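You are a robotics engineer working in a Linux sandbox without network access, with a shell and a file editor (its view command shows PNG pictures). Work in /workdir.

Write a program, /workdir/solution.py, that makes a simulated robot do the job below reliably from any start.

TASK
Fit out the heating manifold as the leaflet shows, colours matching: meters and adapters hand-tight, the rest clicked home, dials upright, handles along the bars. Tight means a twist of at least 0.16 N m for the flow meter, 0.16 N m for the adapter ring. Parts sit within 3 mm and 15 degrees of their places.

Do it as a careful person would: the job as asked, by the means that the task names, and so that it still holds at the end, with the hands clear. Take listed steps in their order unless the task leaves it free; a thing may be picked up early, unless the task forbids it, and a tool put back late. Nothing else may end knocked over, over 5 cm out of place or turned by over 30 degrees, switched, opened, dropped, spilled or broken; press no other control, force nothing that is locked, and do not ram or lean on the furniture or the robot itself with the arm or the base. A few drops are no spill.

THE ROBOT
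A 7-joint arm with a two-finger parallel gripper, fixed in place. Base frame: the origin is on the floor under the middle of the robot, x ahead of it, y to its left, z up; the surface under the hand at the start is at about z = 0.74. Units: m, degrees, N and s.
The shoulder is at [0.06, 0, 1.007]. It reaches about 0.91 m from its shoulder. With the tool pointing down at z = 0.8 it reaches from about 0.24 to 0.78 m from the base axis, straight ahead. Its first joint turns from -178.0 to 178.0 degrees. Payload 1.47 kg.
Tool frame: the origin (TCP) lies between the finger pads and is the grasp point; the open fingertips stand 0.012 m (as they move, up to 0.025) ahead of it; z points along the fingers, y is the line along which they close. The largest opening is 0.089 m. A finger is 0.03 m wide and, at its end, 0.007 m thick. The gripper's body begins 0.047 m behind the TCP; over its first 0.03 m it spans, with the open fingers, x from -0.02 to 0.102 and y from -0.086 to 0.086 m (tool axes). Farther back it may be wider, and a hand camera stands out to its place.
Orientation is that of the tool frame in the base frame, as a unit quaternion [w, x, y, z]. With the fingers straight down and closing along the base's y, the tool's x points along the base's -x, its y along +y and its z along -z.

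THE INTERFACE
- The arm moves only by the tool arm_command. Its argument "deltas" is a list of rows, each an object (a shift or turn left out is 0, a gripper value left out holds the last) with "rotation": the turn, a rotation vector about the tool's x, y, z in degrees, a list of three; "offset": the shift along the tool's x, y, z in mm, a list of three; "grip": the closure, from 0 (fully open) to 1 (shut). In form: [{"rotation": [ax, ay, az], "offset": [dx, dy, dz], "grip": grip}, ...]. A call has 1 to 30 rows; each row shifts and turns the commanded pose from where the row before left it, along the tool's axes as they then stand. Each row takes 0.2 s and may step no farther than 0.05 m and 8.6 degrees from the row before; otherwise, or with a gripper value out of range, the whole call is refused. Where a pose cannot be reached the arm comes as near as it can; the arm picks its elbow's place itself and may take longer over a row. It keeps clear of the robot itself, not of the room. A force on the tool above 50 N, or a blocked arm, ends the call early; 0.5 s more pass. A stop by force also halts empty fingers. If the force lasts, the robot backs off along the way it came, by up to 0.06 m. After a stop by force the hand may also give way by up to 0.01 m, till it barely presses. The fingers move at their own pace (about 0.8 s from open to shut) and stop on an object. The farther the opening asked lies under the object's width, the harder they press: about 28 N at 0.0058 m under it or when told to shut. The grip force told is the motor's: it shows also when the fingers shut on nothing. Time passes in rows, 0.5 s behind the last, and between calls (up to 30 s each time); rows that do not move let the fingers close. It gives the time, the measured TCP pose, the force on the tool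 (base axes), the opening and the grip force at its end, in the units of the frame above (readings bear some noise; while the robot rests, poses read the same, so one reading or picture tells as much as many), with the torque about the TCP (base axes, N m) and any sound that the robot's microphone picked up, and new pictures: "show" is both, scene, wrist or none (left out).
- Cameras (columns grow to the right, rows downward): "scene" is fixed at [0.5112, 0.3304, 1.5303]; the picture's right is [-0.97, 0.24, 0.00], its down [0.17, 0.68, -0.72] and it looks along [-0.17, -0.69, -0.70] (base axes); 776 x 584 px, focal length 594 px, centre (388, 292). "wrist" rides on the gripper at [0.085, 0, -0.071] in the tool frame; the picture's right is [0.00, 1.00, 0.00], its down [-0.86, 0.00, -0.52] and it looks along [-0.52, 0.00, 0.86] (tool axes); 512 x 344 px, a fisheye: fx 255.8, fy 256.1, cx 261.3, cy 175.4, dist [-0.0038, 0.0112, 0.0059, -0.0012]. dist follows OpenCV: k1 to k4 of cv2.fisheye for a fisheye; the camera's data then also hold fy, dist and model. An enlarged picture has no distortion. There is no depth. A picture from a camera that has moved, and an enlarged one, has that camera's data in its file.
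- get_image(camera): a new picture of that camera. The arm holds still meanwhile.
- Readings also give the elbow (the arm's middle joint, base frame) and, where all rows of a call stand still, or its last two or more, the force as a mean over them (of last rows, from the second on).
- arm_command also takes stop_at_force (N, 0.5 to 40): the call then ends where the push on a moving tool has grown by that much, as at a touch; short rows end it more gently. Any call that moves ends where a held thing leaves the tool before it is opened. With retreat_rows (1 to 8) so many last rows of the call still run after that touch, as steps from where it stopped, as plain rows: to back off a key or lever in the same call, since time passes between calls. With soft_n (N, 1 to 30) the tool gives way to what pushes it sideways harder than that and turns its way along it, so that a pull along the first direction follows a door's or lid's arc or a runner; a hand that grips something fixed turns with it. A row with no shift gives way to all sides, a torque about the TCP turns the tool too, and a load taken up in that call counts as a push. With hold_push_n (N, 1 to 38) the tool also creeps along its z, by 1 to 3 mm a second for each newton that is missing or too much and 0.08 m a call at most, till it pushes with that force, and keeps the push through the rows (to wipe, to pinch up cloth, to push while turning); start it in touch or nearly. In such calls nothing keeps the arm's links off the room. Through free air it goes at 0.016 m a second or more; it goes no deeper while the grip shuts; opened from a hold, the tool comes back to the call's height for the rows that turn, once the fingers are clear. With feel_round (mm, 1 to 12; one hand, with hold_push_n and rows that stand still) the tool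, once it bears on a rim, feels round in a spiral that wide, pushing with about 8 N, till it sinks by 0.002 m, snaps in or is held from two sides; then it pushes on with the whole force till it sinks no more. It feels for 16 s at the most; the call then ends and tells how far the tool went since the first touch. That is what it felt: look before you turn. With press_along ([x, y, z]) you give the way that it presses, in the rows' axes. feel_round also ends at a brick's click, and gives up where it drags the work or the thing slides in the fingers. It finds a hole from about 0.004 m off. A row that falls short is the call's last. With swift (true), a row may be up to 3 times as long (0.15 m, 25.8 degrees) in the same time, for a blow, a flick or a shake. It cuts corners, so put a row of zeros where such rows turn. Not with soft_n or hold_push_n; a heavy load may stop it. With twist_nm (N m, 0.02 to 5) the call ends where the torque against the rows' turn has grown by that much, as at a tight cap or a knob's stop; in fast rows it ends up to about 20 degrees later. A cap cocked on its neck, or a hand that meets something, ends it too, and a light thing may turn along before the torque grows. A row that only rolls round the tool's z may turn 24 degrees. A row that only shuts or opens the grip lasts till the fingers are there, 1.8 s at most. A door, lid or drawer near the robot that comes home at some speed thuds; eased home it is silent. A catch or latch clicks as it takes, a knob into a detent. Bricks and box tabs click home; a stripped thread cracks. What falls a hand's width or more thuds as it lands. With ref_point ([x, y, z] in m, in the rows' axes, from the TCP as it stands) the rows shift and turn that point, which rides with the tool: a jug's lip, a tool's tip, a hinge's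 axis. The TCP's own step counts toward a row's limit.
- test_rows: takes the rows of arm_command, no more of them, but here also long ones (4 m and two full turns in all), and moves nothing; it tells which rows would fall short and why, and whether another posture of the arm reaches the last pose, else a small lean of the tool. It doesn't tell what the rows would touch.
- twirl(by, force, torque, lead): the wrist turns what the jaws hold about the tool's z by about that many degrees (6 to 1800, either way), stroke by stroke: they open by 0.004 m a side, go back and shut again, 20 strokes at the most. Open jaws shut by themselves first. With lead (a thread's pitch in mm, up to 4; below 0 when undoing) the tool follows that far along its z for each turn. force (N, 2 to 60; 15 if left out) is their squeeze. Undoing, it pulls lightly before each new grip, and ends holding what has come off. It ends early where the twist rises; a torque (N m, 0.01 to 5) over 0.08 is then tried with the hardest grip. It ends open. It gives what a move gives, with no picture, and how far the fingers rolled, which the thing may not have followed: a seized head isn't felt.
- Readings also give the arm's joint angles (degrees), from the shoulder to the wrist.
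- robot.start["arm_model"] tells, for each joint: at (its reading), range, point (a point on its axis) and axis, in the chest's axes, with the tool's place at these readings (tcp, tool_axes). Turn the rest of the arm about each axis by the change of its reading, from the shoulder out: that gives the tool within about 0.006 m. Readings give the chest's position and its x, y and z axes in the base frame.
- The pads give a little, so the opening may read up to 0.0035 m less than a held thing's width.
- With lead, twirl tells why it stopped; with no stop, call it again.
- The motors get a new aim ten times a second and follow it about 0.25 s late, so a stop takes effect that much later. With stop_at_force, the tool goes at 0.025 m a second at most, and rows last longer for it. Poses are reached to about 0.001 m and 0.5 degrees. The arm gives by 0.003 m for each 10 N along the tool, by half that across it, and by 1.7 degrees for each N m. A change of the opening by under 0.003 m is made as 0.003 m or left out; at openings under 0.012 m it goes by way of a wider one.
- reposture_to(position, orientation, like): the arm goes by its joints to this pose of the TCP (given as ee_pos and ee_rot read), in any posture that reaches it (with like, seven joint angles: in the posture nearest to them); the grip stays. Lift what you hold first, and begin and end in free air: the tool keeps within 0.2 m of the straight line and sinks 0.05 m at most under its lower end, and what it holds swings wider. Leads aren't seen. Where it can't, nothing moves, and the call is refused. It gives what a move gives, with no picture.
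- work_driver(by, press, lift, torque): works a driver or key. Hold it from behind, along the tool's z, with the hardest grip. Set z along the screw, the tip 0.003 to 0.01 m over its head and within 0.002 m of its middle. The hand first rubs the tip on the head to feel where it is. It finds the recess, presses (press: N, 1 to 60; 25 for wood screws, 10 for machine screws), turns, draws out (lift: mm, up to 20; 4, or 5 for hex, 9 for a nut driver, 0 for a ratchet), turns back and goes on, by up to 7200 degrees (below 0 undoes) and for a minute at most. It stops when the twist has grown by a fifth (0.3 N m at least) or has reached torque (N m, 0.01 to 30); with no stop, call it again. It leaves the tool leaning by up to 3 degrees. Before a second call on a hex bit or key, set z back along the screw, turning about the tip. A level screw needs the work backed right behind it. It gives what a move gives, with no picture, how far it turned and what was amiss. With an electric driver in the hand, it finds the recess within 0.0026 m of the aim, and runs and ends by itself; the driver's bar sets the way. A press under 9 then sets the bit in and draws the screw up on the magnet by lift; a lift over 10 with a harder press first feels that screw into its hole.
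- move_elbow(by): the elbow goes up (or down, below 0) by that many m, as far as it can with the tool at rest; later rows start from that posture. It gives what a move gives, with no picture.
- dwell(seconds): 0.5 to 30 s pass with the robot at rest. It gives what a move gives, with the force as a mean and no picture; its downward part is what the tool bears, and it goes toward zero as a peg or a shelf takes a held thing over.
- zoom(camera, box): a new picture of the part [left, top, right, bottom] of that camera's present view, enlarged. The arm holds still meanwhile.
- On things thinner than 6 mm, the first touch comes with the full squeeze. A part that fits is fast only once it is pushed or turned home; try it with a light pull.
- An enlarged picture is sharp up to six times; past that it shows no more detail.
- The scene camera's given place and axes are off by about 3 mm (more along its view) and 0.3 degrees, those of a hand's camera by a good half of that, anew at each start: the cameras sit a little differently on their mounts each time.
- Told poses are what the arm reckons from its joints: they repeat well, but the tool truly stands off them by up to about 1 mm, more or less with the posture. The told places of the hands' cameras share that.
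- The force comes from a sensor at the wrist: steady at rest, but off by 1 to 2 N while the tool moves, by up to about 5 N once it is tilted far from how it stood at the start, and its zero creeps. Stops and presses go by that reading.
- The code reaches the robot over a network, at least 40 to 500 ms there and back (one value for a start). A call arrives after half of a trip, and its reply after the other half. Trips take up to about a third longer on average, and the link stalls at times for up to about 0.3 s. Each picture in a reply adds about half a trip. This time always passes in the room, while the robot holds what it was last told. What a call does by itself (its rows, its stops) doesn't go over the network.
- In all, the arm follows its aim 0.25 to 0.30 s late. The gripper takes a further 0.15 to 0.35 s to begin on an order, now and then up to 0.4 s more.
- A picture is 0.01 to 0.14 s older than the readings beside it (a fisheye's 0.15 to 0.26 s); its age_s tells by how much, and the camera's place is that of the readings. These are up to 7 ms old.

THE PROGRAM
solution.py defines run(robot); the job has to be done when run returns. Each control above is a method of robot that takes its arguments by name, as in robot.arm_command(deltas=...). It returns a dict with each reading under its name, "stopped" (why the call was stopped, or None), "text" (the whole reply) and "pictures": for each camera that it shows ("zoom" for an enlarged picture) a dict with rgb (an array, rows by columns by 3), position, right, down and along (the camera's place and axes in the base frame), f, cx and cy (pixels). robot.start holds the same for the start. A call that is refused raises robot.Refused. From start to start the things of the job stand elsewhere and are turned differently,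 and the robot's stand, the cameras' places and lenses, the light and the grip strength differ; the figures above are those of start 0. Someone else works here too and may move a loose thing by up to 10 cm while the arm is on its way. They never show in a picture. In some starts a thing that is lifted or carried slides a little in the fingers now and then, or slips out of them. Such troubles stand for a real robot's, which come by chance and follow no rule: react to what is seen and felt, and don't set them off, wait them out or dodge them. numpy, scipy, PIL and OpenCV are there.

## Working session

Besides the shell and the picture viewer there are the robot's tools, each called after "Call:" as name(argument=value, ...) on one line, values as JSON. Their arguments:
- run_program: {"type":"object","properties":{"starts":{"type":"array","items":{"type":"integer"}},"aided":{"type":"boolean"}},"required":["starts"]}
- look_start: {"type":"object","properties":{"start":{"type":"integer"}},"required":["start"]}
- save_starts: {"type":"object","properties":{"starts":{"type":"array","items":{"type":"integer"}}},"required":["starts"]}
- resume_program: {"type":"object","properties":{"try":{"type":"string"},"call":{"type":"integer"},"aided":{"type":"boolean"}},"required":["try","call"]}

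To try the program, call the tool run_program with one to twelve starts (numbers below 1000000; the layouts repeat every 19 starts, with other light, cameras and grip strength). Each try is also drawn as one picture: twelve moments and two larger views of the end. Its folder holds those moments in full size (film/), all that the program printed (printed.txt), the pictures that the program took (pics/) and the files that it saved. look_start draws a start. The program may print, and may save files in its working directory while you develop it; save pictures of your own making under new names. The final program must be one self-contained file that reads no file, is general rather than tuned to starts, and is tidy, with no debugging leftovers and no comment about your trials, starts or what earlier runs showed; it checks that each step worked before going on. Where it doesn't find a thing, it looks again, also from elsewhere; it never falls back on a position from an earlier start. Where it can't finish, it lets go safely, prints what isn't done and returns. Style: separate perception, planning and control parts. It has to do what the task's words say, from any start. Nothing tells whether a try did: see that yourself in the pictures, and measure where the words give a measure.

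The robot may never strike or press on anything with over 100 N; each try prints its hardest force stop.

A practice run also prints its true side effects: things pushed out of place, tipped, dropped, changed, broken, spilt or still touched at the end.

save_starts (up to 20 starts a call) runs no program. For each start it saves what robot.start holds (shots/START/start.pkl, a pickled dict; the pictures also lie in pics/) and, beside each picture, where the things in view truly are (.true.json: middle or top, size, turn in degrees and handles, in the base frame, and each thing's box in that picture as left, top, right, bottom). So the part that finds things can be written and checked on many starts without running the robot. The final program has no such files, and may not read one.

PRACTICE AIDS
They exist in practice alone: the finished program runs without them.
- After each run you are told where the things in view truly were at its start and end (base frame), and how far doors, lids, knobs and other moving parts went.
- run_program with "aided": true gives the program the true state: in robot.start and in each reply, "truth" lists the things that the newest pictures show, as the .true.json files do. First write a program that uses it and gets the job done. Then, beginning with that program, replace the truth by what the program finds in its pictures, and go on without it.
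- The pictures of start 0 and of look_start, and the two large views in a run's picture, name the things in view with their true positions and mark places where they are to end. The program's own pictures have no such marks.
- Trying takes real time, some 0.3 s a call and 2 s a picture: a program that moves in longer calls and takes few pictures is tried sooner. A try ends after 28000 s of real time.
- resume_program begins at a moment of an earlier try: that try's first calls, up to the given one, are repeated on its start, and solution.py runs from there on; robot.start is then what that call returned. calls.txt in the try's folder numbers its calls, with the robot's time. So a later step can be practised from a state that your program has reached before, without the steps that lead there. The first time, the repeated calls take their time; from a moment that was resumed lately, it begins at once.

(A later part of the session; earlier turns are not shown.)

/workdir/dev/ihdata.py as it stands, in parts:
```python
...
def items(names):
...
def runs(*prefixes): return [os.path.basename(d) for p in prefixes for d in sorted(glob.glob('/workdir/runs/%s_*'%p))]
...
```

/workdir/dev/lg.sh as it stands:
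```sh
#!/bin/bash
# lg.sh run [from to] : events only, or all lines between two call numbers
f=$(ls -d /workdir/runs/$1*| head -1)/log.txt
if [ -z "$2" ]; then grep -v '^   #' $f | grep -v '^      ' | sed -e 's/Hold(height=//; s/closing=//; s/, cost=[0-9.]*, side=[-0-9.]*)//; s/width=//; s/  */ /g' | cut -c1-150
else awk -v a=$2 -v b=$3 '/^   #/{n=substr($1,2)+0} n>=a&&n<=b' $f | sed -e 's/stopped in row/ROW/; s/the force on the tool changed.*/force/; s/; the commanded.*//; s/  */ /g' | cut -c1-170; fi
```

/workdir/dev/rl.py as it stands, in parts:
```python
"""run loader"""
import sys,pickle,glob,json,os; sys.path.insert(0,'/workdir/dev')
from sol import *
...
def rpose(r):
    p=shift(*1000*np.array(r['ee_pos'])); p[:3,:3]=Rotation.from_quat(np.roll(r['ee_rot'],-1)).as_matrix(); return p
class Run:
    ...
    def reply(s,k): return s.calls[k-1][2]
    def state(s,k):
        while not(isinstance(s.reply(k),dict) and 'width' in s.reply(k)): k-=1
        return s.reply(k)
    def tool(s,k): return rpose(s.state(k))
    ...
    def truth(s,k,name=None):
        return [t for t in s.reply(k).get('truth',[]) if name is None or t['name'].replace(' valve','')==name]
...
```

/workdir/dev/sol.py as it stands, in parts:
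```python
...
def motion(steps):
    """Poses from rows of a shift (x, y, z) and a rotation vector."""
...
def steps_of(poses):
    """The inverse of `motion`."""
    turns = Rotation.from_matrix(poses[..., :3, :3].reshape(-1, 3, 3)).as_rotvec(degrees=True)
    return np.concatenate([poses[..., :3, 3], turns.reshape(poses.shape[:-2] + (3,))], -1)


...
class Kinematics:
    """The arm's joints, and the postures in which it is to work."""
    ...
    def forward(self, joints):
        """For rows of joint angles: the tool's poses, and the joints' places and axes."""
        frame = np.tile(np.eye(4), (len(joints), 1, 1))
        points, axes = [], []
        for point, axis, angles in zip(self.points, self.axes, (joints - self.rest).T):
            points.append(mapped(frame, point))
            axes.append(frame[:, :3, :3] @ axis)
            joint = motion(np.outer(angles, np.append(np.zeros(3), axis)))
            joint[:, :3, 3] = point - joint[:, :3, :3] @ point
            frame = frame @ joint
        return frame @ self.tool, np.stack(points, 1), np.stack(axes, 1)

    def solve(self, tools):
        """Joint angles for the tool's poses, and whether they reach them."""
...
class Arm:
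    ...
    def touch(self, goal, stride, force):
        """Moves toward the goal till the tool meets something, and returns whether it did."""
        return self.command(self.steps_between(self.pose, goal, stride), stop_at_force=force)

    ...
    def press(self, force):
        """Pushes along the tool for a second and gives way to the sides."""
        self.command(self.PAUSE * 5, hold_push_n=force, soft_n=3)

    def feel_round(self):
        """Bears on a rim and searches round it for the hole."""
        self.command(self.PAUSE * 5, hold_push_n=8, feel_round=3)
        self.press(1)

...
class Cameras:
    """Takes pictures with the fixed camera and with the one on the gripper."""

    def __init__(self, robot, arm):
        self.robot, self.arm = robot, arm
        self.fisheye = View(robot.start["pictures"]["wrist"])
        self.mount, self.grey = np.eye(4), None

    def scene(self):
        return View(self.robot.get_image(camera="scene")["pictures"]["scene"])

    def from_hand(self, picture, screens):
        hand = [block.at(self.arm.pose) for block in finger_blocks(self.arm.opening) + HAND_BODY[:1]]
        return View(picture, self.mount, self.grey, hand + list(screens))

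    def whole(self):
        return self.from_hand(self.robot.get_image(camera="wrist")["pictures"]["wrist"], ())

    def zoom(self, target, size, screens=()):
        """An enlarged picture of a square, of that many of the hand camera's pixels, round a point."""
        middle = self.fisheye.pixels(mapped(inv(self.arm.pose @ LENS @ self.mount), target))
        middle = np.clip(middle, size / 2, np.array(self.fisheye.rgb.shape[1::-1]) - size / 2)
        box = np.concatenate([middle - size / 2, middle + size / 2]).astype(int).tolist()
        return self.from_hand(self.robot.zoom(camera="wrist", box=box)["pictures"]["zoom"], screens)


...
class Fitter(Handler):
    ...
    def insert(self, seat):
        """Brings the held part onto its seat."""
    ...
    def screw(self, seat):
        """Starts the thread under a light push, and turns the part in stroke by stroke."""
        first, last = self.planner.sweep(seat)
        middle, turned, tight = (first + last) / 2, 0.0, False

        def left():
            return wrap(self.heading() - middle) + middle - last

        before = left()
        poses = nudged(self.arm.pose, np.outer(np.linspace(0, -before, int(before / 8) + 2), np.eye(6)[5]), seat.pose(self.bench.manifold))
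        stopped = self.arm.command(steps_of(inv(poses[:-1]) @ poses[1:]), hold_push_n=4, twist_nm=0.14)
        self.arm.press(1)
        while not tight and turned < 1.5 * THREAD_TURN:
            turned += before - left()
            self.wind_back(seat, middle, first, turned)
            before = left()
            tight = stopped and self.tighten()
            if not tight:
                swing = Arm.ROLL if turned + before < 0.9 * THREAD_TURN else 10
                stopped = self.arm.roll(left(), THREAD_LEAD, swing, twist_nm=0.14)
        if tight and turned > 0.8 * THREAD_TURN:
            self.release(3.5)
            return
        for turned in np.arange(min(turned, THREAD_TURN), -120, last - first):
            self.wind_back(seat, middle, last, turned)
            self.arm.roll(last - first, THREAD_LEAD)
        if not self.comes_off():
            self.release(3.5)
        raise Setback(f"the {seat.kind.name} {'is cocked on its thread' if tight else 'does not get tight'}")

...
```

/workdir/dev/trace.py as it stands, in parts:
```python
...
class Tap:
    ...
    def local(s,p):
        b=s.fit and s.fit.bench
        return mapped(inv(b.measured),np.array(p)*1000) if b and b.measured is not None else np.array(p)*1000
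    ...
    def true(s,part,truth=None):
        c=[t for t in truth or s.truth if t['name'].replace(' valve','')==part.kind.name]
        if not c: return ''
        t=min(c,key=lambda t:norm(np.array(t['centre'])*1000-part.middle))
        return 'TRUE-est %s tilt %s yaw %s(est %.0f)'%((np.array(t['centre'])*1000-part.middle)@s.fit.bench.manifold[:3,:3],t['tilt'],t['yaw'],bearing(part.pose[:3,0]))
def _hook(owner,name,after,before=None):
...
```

```bash
cd /workdir && for s in 0 1 5 7 10 11 14 15 16 17; do echo "== $s"; dev/lg.sh 018_start$s | grep -E 'SETBACK|SLID|HINDR|SHUT|Error' | sed -e 's/TRUE-est/T/; s/SETBACK/!/' | cut -c1-125 | awk '{k=$0; sub(/call.*/,"",k); if(k!=p)print; p=k}'; done; tail -8 runs/018_start17/log.txt | cut -c1-200; grep -E 'SPOT|CAL' runs/018_start*/log.txt | cut -c6-150 | sed 's/log.txt//'
```

```text
== 0
 inhand SLID [-0.6 -0.6 1.2 0. -3.3 0.4] m0.88 lean 92 T [-0.4 0.4 1.1] tilt 93 yaw -36.0(est 134) call 51
! the fingers did not close on the adapter ring call 545
== 1
 inhand SLID [ 0.5 -0.6 0.7 0. 0.8 -0.1] m0.82 lean 3 T [0.6 0.2 0.6] tilt 2 yaw 11.0(est -90) call 69
 inhand SLID [-0. 0.2 4.3 0.1 0.8 -0. ] m0.89 lean 1 T [0.7 0.3 0.7] tilt 0 yaw 99.0(est -175) call 90
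! the flow meter has slid in the fingers call 90
 inhand SLID [-0.6 -0.5 1.8 0.1 0.1 0. ] m0.92 lean 0 T [ 0.8 -0.3 0.7] tilt 0 yaw 0.0(est 45) call 179
 inhand SLID [ 3.3 -0.3 -2.8 -0.1 -2.8 -0. ] m0.63 lean 3 T [ 4.3 2.6 -2.9] tilt 0 yaw -39.0(est -140) call 244
! the flow meter does not go onto its seat call 250
 inhand SLID [-3.6 -0.7 3.5 0.1 0.3 0.1] m0.91 lean 0 T [ 1. -0.1 0.8] tilt 0 yaw -89.0(est 170) call 254
! the arm was stopped on its way call 403
! the arm does not get there call 506
! no locking collar is to be seen call 506
! the arm does not get there call 606
! no locking collar is to be seen call 609
! the purple actuator does not go onto its seat call 1480
 inhand SLID [-0.2 0.1 3.2 -0.1 -0.4 0. ] m0.81 lean 1 T [ 0.3 -0.3 1.1] tilt 1 yaw -138.0(est 45) call 1484
! the arm was stopped on its way call 1546
== 5
 inhand SLID [-0.8 0. 1.1 0. 2.1 -0.1] m0.78 lean 3 T [0.5 0.7 0.2] tilt 4 yaw -40.0(est -75) call 195
! the arm was stopped on its way call 439
! the fingers did not close on the adapter ring call 451
 inhand SLID [ 0.6 -0.1 2.6 0. -12.4 -0. ] m0.65 lean 9 call 895
 inhand SLID [-3.2 -0.1 6.3 0. -4.5 -0. ] m0.79 lean 4 call 916
! the blue handle has slid in the fingers call 916
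== 7
 inhand SLID [-1.2 -0.7 0.1 0.1 0.3 0. ] m0.89 lean 0 T [-0.8 0.6 1.1] tilt 0 yaw -175.0(est -75) call 86
 inhand SLID [-1.7 -0.4 2.6 -0. -0.1 0. ] m0.96 lean 0 T [-0.7 0.1 1.1] tilt 0 yaw -146.0(est 160) call 593
! the arm was stopped on its way call 612
! something is in the way on the table call 746
== 10
 inhand SLID [-0.3 -0.8 -4.8 -0.1 -0.1 -0. ] m0.80 lean 0 T [0.2 0.1 0.2] tilt 0 yaw 110.0(est -120) call 421
! the adapter ring has slid in the fingers call 421
! the fingers did not close on the adapter ring call 527
! the arm was stopped on its way call 682
! the green actuator is not where it was call 792
! no green actuator is to be seen call 909
! the green actuator is not where it was call 967
 inhand SLID [-4.5 -0. 8.5 -0.1 -2.2 0. ] m0.52 lean 2 T [-4. 2.1 5.5] tilt 1 yaw -88.0(est -90) call 1267
! the red thermometer has slid in the fingers call 1267
 inhand SLID [ 4.5 -0.8 -4.6 -0.1 2.3 -0.2] m0.92 lean 2 T [0.4 0.7 0.2] tilt 2 yaw -41.0(est -42) call 1271
 inhand SLID [ 0.2 -0. 2.7 -0.1 4. 0.3] m0.66 lean 5 call 1405
== 11
! the arm was stopped on its way call 305
 inhand SLID [ 0.5 0.6 -5.7 0. -0.3 0.1] m0.80 lean 0 T [-0.1 -0.3 0.7] tilt 0 yaw 155.0(est -45) call 391
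! the adapter ring has slid in the fingers call 391
 inhand SLID [-0.6 -0.6 -2. -0. 0.1 0. ] m0.81 lean 14 T [-0.2 0.1 0.5] tilt 14 yaw -15.0(est 144) call 395
 inhand SLID [-0.7 -0.9 1.5 -0. -0.7 0.1] m0.72 lean 1 T [0.5 1.1 1.9] tilt 0 yaw 75.0(est -180) call 578
! the arm was stopped on its way call 727
 inhand SLID [-2.5 0. 6.5 0. 5.6 -0. ] m0.73 lean 9 T [-0.3 4.6 2.7] tilt 3 yaw -90.0(est -90) call 919
 inhand SLID [ 2.6 -0.4 12.1 0.1 18.7 -0.4] m0.34 lean 108 call 966
! the arm was stopped on its way call 1004
== 14
 inhand SLID [ 3.3 0.2 -4.7 0.2 -3.8 0.1] m0.57 lean 4 T [ 1.6 4.9 -4.5] tilt 0 yaw 34.0(est -25) call 88
! the flow meter has slid in the fingers call 88
 inhand SLID [-4.2 0.6 5.4 0. 4.2 -0.1] m0.90 lean 4 T [ 0. -0.7 0.8] tilt 4 yaw 28.0(est -30) call 92
! the arm was stopped on its way call 176
 inhand SLID [-1.2 -0.9 3.9 0. -0.1 0. ] m0.92 lean 0 T [-0.3 -0.7 1.3] tilt 0 yaw 86.0(est -51) call 817
 inhand SLID [-0.9 -0.6 3.8 0.1 0. 0. ] m0.92 lean 0 T [ 0.1 -0.7 1.2] tilt 0 yaw -86.0(est -83) call 841
! the arm was stopped on its way call 948
! no red handle is to be seen call 1051
== 15
 inhand SLID [-0.7 0.1 1.5 0.1 -0.9 -0.3] m0.85 lean 1 T [ 0. 0.3 -0.4] tilt 1 yaw 79.0(est 1) call 78
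! the hand met something on its way down to the red handle call 816
 inhand SLID [ 0.2 0.1 1.1 -0. -12.8 -0. ] m0.59 lean 120 call 905
== 16
! the arm does not get there call 67
 inhand SLID [ 0.9 0.1 -1.1 -0. -9.3 0.1] m0.67 lean 8 T [-0.4 -0.5 0.9] tilt 2 yaw -135.0(est -135) call 862
 inhand SLID [-0.1 0.1 2.1 0.1 6.5 -0.1] m0.65 lean 7 T [0. 0.1 0.9] tilt 9 yaw -135.0(est -135) call 865
 inhand SLID [ 0.5 -0. 0.9 0.1 -12.4 -0.4] m0.70 lean 10 call 926
== 17
! the arm does not get there call 25
   #20 zoom
ORDER ('green', 'orange', 'purple')
   #21 t34  n=8 g=89 [ 14.3  48.  324.6] F [ 0.  -0.2  0. ] Mz 0.0 w88.8 j7 -27  
   #22 t36  n=2 [ 14.4  47.3 323.6] F [ 0.1 -0.5  0. ] Mz 0.01 w88.8 j7 -27  
   #23 zoom
   #24 t39  n=10 g=89 [-258.5   38.7  322.2] F [ 0.1 -0.3 -0.2] Mz 0.0 w88.8 j7 -11  
   #25 t40  n=5 [-257.1   38.8  325.4] F [ 0.2 -0.2 -0.4] Mz 0.0 w88.8 j7 -11  
SETBACK the arm does not get there call 25
018_start0/:SPOT 0.92
018_start0/:CAL [398.17, -440.82, 740.07, -0.0, -0.0, -134.97] [0.58, 0.12, 6.47, 0.03, -0.12, -0.01] 0.90
018_start1/:SPOT 0.91
018_start1/:CAL [592.76, -29.42, 739.99, 0.0, 0.0, -90.01] [-0.57, -0.03, -1.3, 0.03, -0.13, -0.03] 0.85
018_start10/:SPOT 1.02
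018_start10/:CAL [592.5, -129.79, 739.82, 0.0, 0.0, -89.92] [0.62, -0.67, -1.4, 0.05, -0.16, -0.14] 0.89
018_start11/:SPOT 0.84
018_start11/:CAL [593.41, -30.03, 739.79, 0.0, -0.0, -89.99] [-0.44, -0.67, -0.61, -0.13, -0.05, 0.07] 0.86
018_start12/:SPOT 0.72
018_start12/:CAL [593.26, 69.59, 740.06, 0.0, -0.0, -89.91] [0.9, 0.56, -1.07, 0.08, 0.01, -0.2] 0.86
018_start13/:SPOT 0.80
018_start13/:CAL [593.51, -79.35, 740.05, 0.0, 0.0, -90.01] [1.15, -1.35, -2.52, 0.07, -0.27, -0.13] 0.84
018_start14/:SPOT 0.71
018_start14/:CAL [593.42, -30.26, 739.86, -0.0, 0.0, -90.13] [-0.1, -0.96, 1.42, -0.1, -0.02, 0.21] 0.89
018_start15/:SPOT 0.92
018_start15/:CAL [592.56, -80.13, 739.9, -0.0, 0.0, -90.04] [1.91, 0.63, -2.32, -0.06, -0.43, -0.04] 0.82
018_start16/:SPOT 0.94
018_start16/:CAL [593.06, -30.25, 740.02, 0.0, 0.0, -89.99] [1.48, -0.05, -3.6, -0.03, -0.17, -0.14] 0.88
018_start17/:SPOT 1.04
018_start17/:CAL [593.02, 168.93, 739.87, -0.0, -0.0, -90.12] [1.02, -0.36, 1.67, -0.26, 0.06, -0.03] 0.86
018_start5/:SPOT 0.92
018_start5/:CAL [592.54, 69.69, 740.16, 0.0, 0.0, -90.14] [-0.49, -1.49, 2.87, -0.07, -0.12, 0.03] 0.84
018_start7/:SPOT 0.75
018_start7/:CAL [592.38, -30.78, 739.99, -0.0, 0.0, -89.91] [-0.29, 1.95, 2.09, 0.08, -0.09, -0.25] 0.89
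```

```bash
cd /workdir && cat > /tmp/t.py <<'EOF'
import sys; sys.path.insert(0,'/workdir/dev')
from ihdata import *
for name in runs('018'):
    R=Run(name)
    for i,(n,kw,r) in enumerate(R.calls,1):
        if isinstance(r,dict) and r.get('stopped') and not any(k in kw for k in('stop_at_force','twist_nm','feel_round')):
            p=R.state(i-1); print(name[4:],i,len(kw['deltas']),R.local(rpose(p)[:3,3]),'->',R.local(rpose(r)[:3,3]),'w %.0f->%.0f'%(p['width']*1000,r['width']*1000),r.get('heard'),r['stopped'][:100])
R=Run('018_start17'); print({k:v for k,v in R.reply(24).items() if k not in('truth','pictures')}.keys())
for k in (22,24,25): print(R.reply(k)['joint angles'],R.tool(k)[:3,3],R.reply(k)['elbow'])
EOF
python3 /tmp/t.py; grep -n "^24\b\|^25\b" runs/018_start17/calls.txt | cut -c1-400
```

```text
start1 403 13 [ 330.2 -236.3  103.3] -> [206.5 -29.3 171.8] w 33->0 thud stopped in row 7: the held thing left the tool; the commanded pose is now the measured one
start1 1546 16 [ 309.  -128.4  106.5] -> [ 334.5 -185.   118.3] w 32->0 None stopped in row 10: the held thing left the tool; the commanded pose is now the measured one
start1 1750 15 [-341.2 -104.9  117.3] -> [-211.4  -51.3  138.8] w 10->0 thud stopped in row 10: the held thing left the tool; the commanded pose is now the measured one
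start10 682 8 [-119.9 -140.8  115.5] -> [-259.5 -151.3  118.1] w 42->0 None stopped in row 4: the held thing left the tool; the commanded pose is now the measured one
start11 305 14 [174.9 170.9 103.8] -> [ 249.1 -172.4  108.9] w 32->0 None stopped in row 13: the held thing left the tool; the commanded pose is now the measured one
start11 727 5 [ 369.1 -191.3   31.5] -> [ 369.3 -191.2  107.2] w 32->0 None stopped in row 5: the held thing left the tool; the commanded pose is now the measured one
start11 741 20 [ 369.  -189.6  106.7] -> [ 387.  -203.4  113.6] w 31->0 None stopped in row 9: the held thing left the tool; the commanded pose is now the measured one
start11 885 5 [-334.7   14.6   99.6] -> [-352.4 -129.7  102.9] w 52->31 None stopped in row 5: the held thing left the tool; the commanded pose is now the measured one
start11 1004 9 [-341.7 -104.8  116.2] -> [-202.9  -48.9  139.9] w 10->0 thud stopped in row 6: the held thing left the tool; the commanded pose is now the measured one
start14 176 17 [ 359.7 -226.6  103. ] -> [ 355.1 -215.   110.5] w 26->0 None stopped in row 15: the held thing left the tool; the commanded pose is now the measured one
start14 948 21 [-366.4 -242.5  101.3] -> [-273.1 -273.7  116.1] w 52->35 thud stopped in row 11: the held thing left the tool; the commanded pose is now the measured one
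start5 439 5 [292.9  98.9  25.5] -> [293.3  98.8 101.5] w 42->28 None stopped in row 5: the held thing left the tool; the commanded pose is now the measured one
start7 374 5 [ 61.5  46.1 136.7] -> [ 62.5  43.6 136.9] w 23->21 None stopped in row 5: the held thing left the tool; the commanded pose is now the measured one
start7 612 13 [-400.3  -74.5  114.5] -> [-227.8  -31.4  129.9] w 42->0 None stopped in row 6: the held thing left the tool; the commanded pose is now the measured one
dict_keys(['stopped', 'time', 'ee_pos', 'ee_rot', 'wrist_force', 'moment', 'width', 'finger_force', 'joint angles', 'elbow', 'out of reach, approached as far as the arm can', "joints allow a turn about the tool's z of", 'chest position', 'chest axes'])
[82.0, 34.8, -87.3, 96.1, 44.4, 64.6, -26.8] [ 640.3  154.4 1063.5] [0.1349, 0.1602, 1.2461]
[48.8, 59.7, -58.0, 21.0, 45.6, 94.2, -11.1] [ 632.2  427.4 1062.1] [0.269, 0.1723, 1.1309]
[48.3, 59.4, -56.9, 20.4, 44.6, 94.5, -10.9] [ 632.3  426.  1065.3] [0.2701, 0.1699, 1.131]
24:24 38.7 s arm_command
25:25 39.6 s arm_command
```

```bash
cd /workdir && cat > /tmp/t.py <<'EOF'
import sys; sys.path.insert(0,'/workdir/dev')
from ihdata import *
key='out of reach, approached as far as the arm can'
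for name in runs('017','018'):
    R=Run(name); K=Kinematics(R.L['start'])
    for i,(n,kw,r) in enumerate(R.calls,1):
        if isinstance(r,dict) and r.get(key):
            goal=R.tool(i-1)
            for d in kw['deltas']: goal=goal@motion(d['offset']+d['rotation'])
            j,ok=K.solve(goal[None])
            print(name,i,str(r[key])[:60],'miss',steps_of(inv(goal)@rpose(r)).round(0),'j',np.round(r['joint angles']),'mine',j[0].round(0),ok[0])
    J=np.array([r['joint angles'] for n,kw,r in R.calls if isinstance(r,dict) and 'joint angles' in r])
    print(name,'j3 range',J[:,2].min(),J[:,2].max(),'j4',J[:,3].min(),J[:,3].max(),'j5',J[:,4].min(),J[:,4].max(),'j7',J[:,6].min(),J[:,6].max())
EOF
python3 /tmp/t.py | cut -c1-230
```

```text
017_start2 j3 range -81.5 48.2 j4 37.6 146.1 j5 -84.8 89.3 j7 -152.9 159.8
017_start3 j3 range -52.9 41.6 j4 35.4 144.0 j5 -69.0 65.9 j7 -154.5 142.9
017_start4 721 row 6 (row 6: the arm is stretched; short by 0.013 m and 0.0 miss [ 3. -0. 13.  0. -0.  0.] j [ -5.  65.  -7.  23.   4. 108.  -8.] mine [ -6.  61.  -0.  28.  -1. 107.  -7.] False
017_start4 j3 range -54.5 38.8 j4 22.9 141.7 j5 -64.5 38.2 j7 -146.6 149.3
017_start6 j3 range -87.6 35.3 j4 19.7 144.2 j5 -36.2 115.8 j7 -155.3 147.2
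017_start8 j3 range -51.1 34.7 j4 31.9 145.9 j5 -55.1 52.3 j7 -146.9 144.8
017_start9 j3 range -63.2 29.1 j4 22.9 143.3 j5 -42.4 52.4 j7 -147.0 160.9
018_start0 j3 range -70.2 31.1 j4 22.6 142.3 j5 -55.7 42.4 j7 -153.7 152.0
018_start1 505 row 3 (row 3: joint 4 at its end (1 is at the shoulder); sho miss [176. 168.  66.  -5.  -0.  11.] j [38. 76. -1. -4.  1. 86. -1.] mine [ 51.   1.   0. 119.  -0.  39.  -0.] True
018_start1 506 row 3 (row 3: the arm is stretched; short by 0.008 m and 0.0 miss [-10.  -0.  26.  -0.   0.   0.] j [38. 59. -1. 20.  1. 80. -1.] mine [38. 48. -0. 37. -0. 74. -1.] False
018_start1 507 row 3 (row 3: the arm is stretched; short by 0.005 m and 0.0 miss [-14.   0.  31.   0.  -0.   0.] j [38. 58. -1. 21.  1. 80. -1.] mine [38. 48. -0. 35. -0. 76. -0.] False
018_start1 604 row 29 (row 29: the arm is stretched; short by 0.011 m and 1 miss [-1. 37. -2. -2.  0.  2.] j [30. 62.  2. 23. -3. 73.  0.] mine [33. 63. -0. 23.  0. 73. -0.] True
018_start1 606 row 1 (row 1: the arm is stretched; short by 0.016 m and 0.0 miss [-28.  -1.  70.  -0.   0.  -0.] j [30. 60.  1. 27. -2. 72.  0.] mine [30. 49. -0. 36. -1. 73.  0.] False
018_start1 627 row 1 (row 1: the arm is stretched; short by 0.003 m and 0.0 miss [-2.  2.  1.  0. -0. -0.] j [ 35.  62. -11.  25.  10.  73.  -2.] mine [33. 63. -0. 23.  0. 73. -0.] True
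018_start1 709 row 1 (row 1: the arm is stretched; short by 0.004 m and 0.0 miss [-1.  2.  1.  0.  0.  0.] j [32. 60.  0. 29.  0. 70.  0.] mine [33. 63. -0. 23.  0. 73. -0.] True
018_start1 939 row 1 (row 1: the arm is stretched; short by 0.003 m and 0.0 miss [-2.  0.  1. -0. -0.  0.] j [35. 62. -9. 25.  8. 73. -2.] mine [33. 63. -0. 23.  0. 73. -0.] True
018_start1 j3 range -51.7 46.7 j4 -3.5 143.9 j5 -56.4 108.7 j7 -152.6 147.3
018_start10 j3 range -48.2 47.8 j4 25.9 144.9 j5 -52.6 97.9 j7 -147.0 147.6
018_start11 j3 range -41.5 75.0 j4 34.7 142.7 j5 -78.6 49.8 j7 -149.0 157.5
018_start12 j3 range -50.1 55.3 j4 18.3 145.4 j5 -37.9 54.3 j7 -146.6 147.3
018_start13 j3 range -44.3 31.1 j4 35.7 141.8 j5 -41.9 60.2 j7 -146.6 145.2
018_start14 j3 range -81.6 47.3 j4 26.8 142.2 j5 -89.0 74.9 j7 -148.9 157.6
018_start15 j3 range -51.4 46.7 j4 37.0 144.5 j5 -58.3 76.5 j7 -159.3 144.5
018_start16 66 row 18 (row 18: joint 1 at its end (1 is at the shoulder); s miss [ -5.  40.  -7. -29.  27.  30.] j [175. -79. -89.  76. -87. 132.  73.] mine [ 27.  56.   0.  53.   8. 109.  12.] True
018_start16 67 row 1 (row 1: joint 1 at its end (1 is at the shoulder); sho miss [  4. -41.  54.   0.   0.   0.] j [175. -78. -88.  76. -86. 133.  73.] mine [ 38.  35.  -0.  75. -25. 100.  45.] True
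018_start16 68 row 5 (row 5: joint 1 at its end (1 is at the shoulder); sho miss [  3. -13.  19.   1.  -1.   1.] j [175. -72. -93.  74. -80. 130.  72.] mine [ 38.  36.  -0.  78. -25.  96.  46.] True
018_start16 69 row 14 (row 14: joint 1 at its end (1 is at the shoulder); s miss [  3. -55. -14. -28.  17.  35.] j [175. -72. -91. 106. -93. 122.  45.] mine [ 42.  46.  -0.  72. -20.  96. -29.] True
018_start16 72 row 10 (row 10: joint 1 at its end (1 is at the shoulder); s miss [ 11. -11. -48. -20.  -6.  27.] j [ 175.  -71.  -91.  114. -106.  124.    0.] mine [ 48.  28.  -0. 104. -40.  68. -50.] True
018_start16 75 row 6 (row 6: joint 1 at its end (1 is at the shoulder); sho miss [-62. -55. -31. -25. -12.  30.] j [ 175.  -58.  -89.  129. -102.  119.    4.] mine [ 62.  29.  -0. 103. -40.  68. -51.] True
018_start16 j3 range -117.4 28.1 j4 38.8 144.5 j5 -122.7 102.3 j7 -164.7 161.4
018_start17 24 row 8 (row 8: the arm is stretched; short by 0.031 m and 3.0 miss [-36.  30. -12.  -7.  -8.  -2.] j [ 49.  60. -58.  21.  46.  94. -11.] mine [39. 50. -0. 33. -0. 75.  0.] True
018_start17 25 row 1 (row 1: the arm is stretched; short by 0.016 m and 0.0 miss [-18.  -8.  74.  -0.   0.   0.] j [ 48.  59. -57.  20.  45.  94. -11.] mine [39. 42. -1. 35. -6. 90. -2.] False
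018_start17 j3 range -89.4 -53.1 j4 20.4 126.9 j5 27.5 98.4 j7 -87.5 119.6
018_start5 j3 range -28.4 49.9 j4 32.5 144.0 j5 -64.9 111.0 j7 -157.7 155.9
018_start7 j3 range -83.6 57.6 j4 30.8 142.4 j5 -64.3 112.4 j7 -157.9 145.4
```

```bash
cd /workdir && cat > dev/t_drop.py <<'EOF'
# where dropped parts ended up
from ihdata import *
for name in runs(*sys.argv[1:]):
    R=Run(name); ih=[e for e in R.L['events'] if e[0]=='inhand']
    for i,(n,kw,r) in enumerate(R.calls,1):
        if isinstance(r,dict) and 'held thing left' in (r.get('stopped') or '') and 'hold_push_n' not in kw:
            e=[e for e in ih if e[1]<i][-1]; kind=e[2]; at=rpose(r)[:3,3]
            before=[np.array(t['centre'])*1000 for k in range(1,i) if isinstance(R.reply(k),dict) for t in R.truth(k,kind)]
            found=None
            for k in range(i+1,min(i+120,len(R.calls))):
                if not isinstance(R.reply(k),dict): continue
                new=[t for t in R.truth(k,kind) if min(norm(np.array(t['centre'])*1000-b) for b in before)>2.5]
                if new: found=(k,new[0]); break
            print(name[4:],i,kind,'from',R.local(rpose(R.state(i-1))[:3,3]).round(0),'lost by',R.local(at).round(0),'->',found and (found[0],R.local(np.array(found[1]['centre'])*1000).round(0),'tilt',found[1]['tilt']))
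EOF
cd dev; python3 t_drop.py 018
```

```text
start1 403 locking collar from [ 330. -236.  103.] lost by [206. -29. 172.] -> (404, array([278., 333.,  17.]), 'tilt', 90)
start1 1546 air vent from [ 309. -128.  107.] lost by [ 335. -185.  118.] -> (1547, array([ 242., -176.,   16.]), 'tilt', 90)
start1 1750 blue handle from [-341. -105.  117.] lost by [-211.  -51.  139.] -> None
start10 682 green actuator from [-120. -141.  115.] lost by [-260. -151.  118.] -> (683, array([-169., -106.,   25.]), 'tilt', 180)
start11 305 locking collar from [175. 171. 104.] lost by [ 249. -172.  109.] -> (306, array([ 240., -125.,   17.]), 'tilt', 90)
start11 727 air vent from [ 369. -191.   32.] lost by [ 369. -191.  107.] -> (740, array([ 363., -198.,   92.]), 'tilt', 90)
start11 741 air vent from [ 369. -190.  107.] lost by [ 387. -203.  114.] -> (742, array([ 541., -169.,   16.]), 'tilt', 90)
start11 885 red handle from [-335.   15.  100.] lost by [-352. -130.  103.] -> (886, array([-320.,  -21.,    9.]), 'tilt', 108)
start11 1004 blue handle from [-342. -105.  116.] lost by [-203.  -49.  140.] -> None
start14 176 flow meter from [ 360. -227.  103.] lost by [ 355. -215.  111.] -> (177, array([ 414., -295.,   12.]), 'tilt', 96)
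start14 948 red handle from [-366. -243.  101.] lost by [-273. -274.  116.] -> (949, array([ 333.,  119., -731.]), 'tilt', 108)
start5 439 adapter ring from [293.  99.  26.] lost by [293.  99. 102.] -> (449, array([338.,  57.,   9.]), 'tilt', 0)
start7 612 green actuator from [-400.  -75.  115.] lost by [-228.  -31.  130.] -> (613, array([-311.,    0.,   25.]), 'tilt', 180)
start7 747 air vent from [ 188. -185.   76.] lost by [ 184. -185.   86.] -> (760, array([ 168., -179.,  104.]), 'tilt', 0)
```

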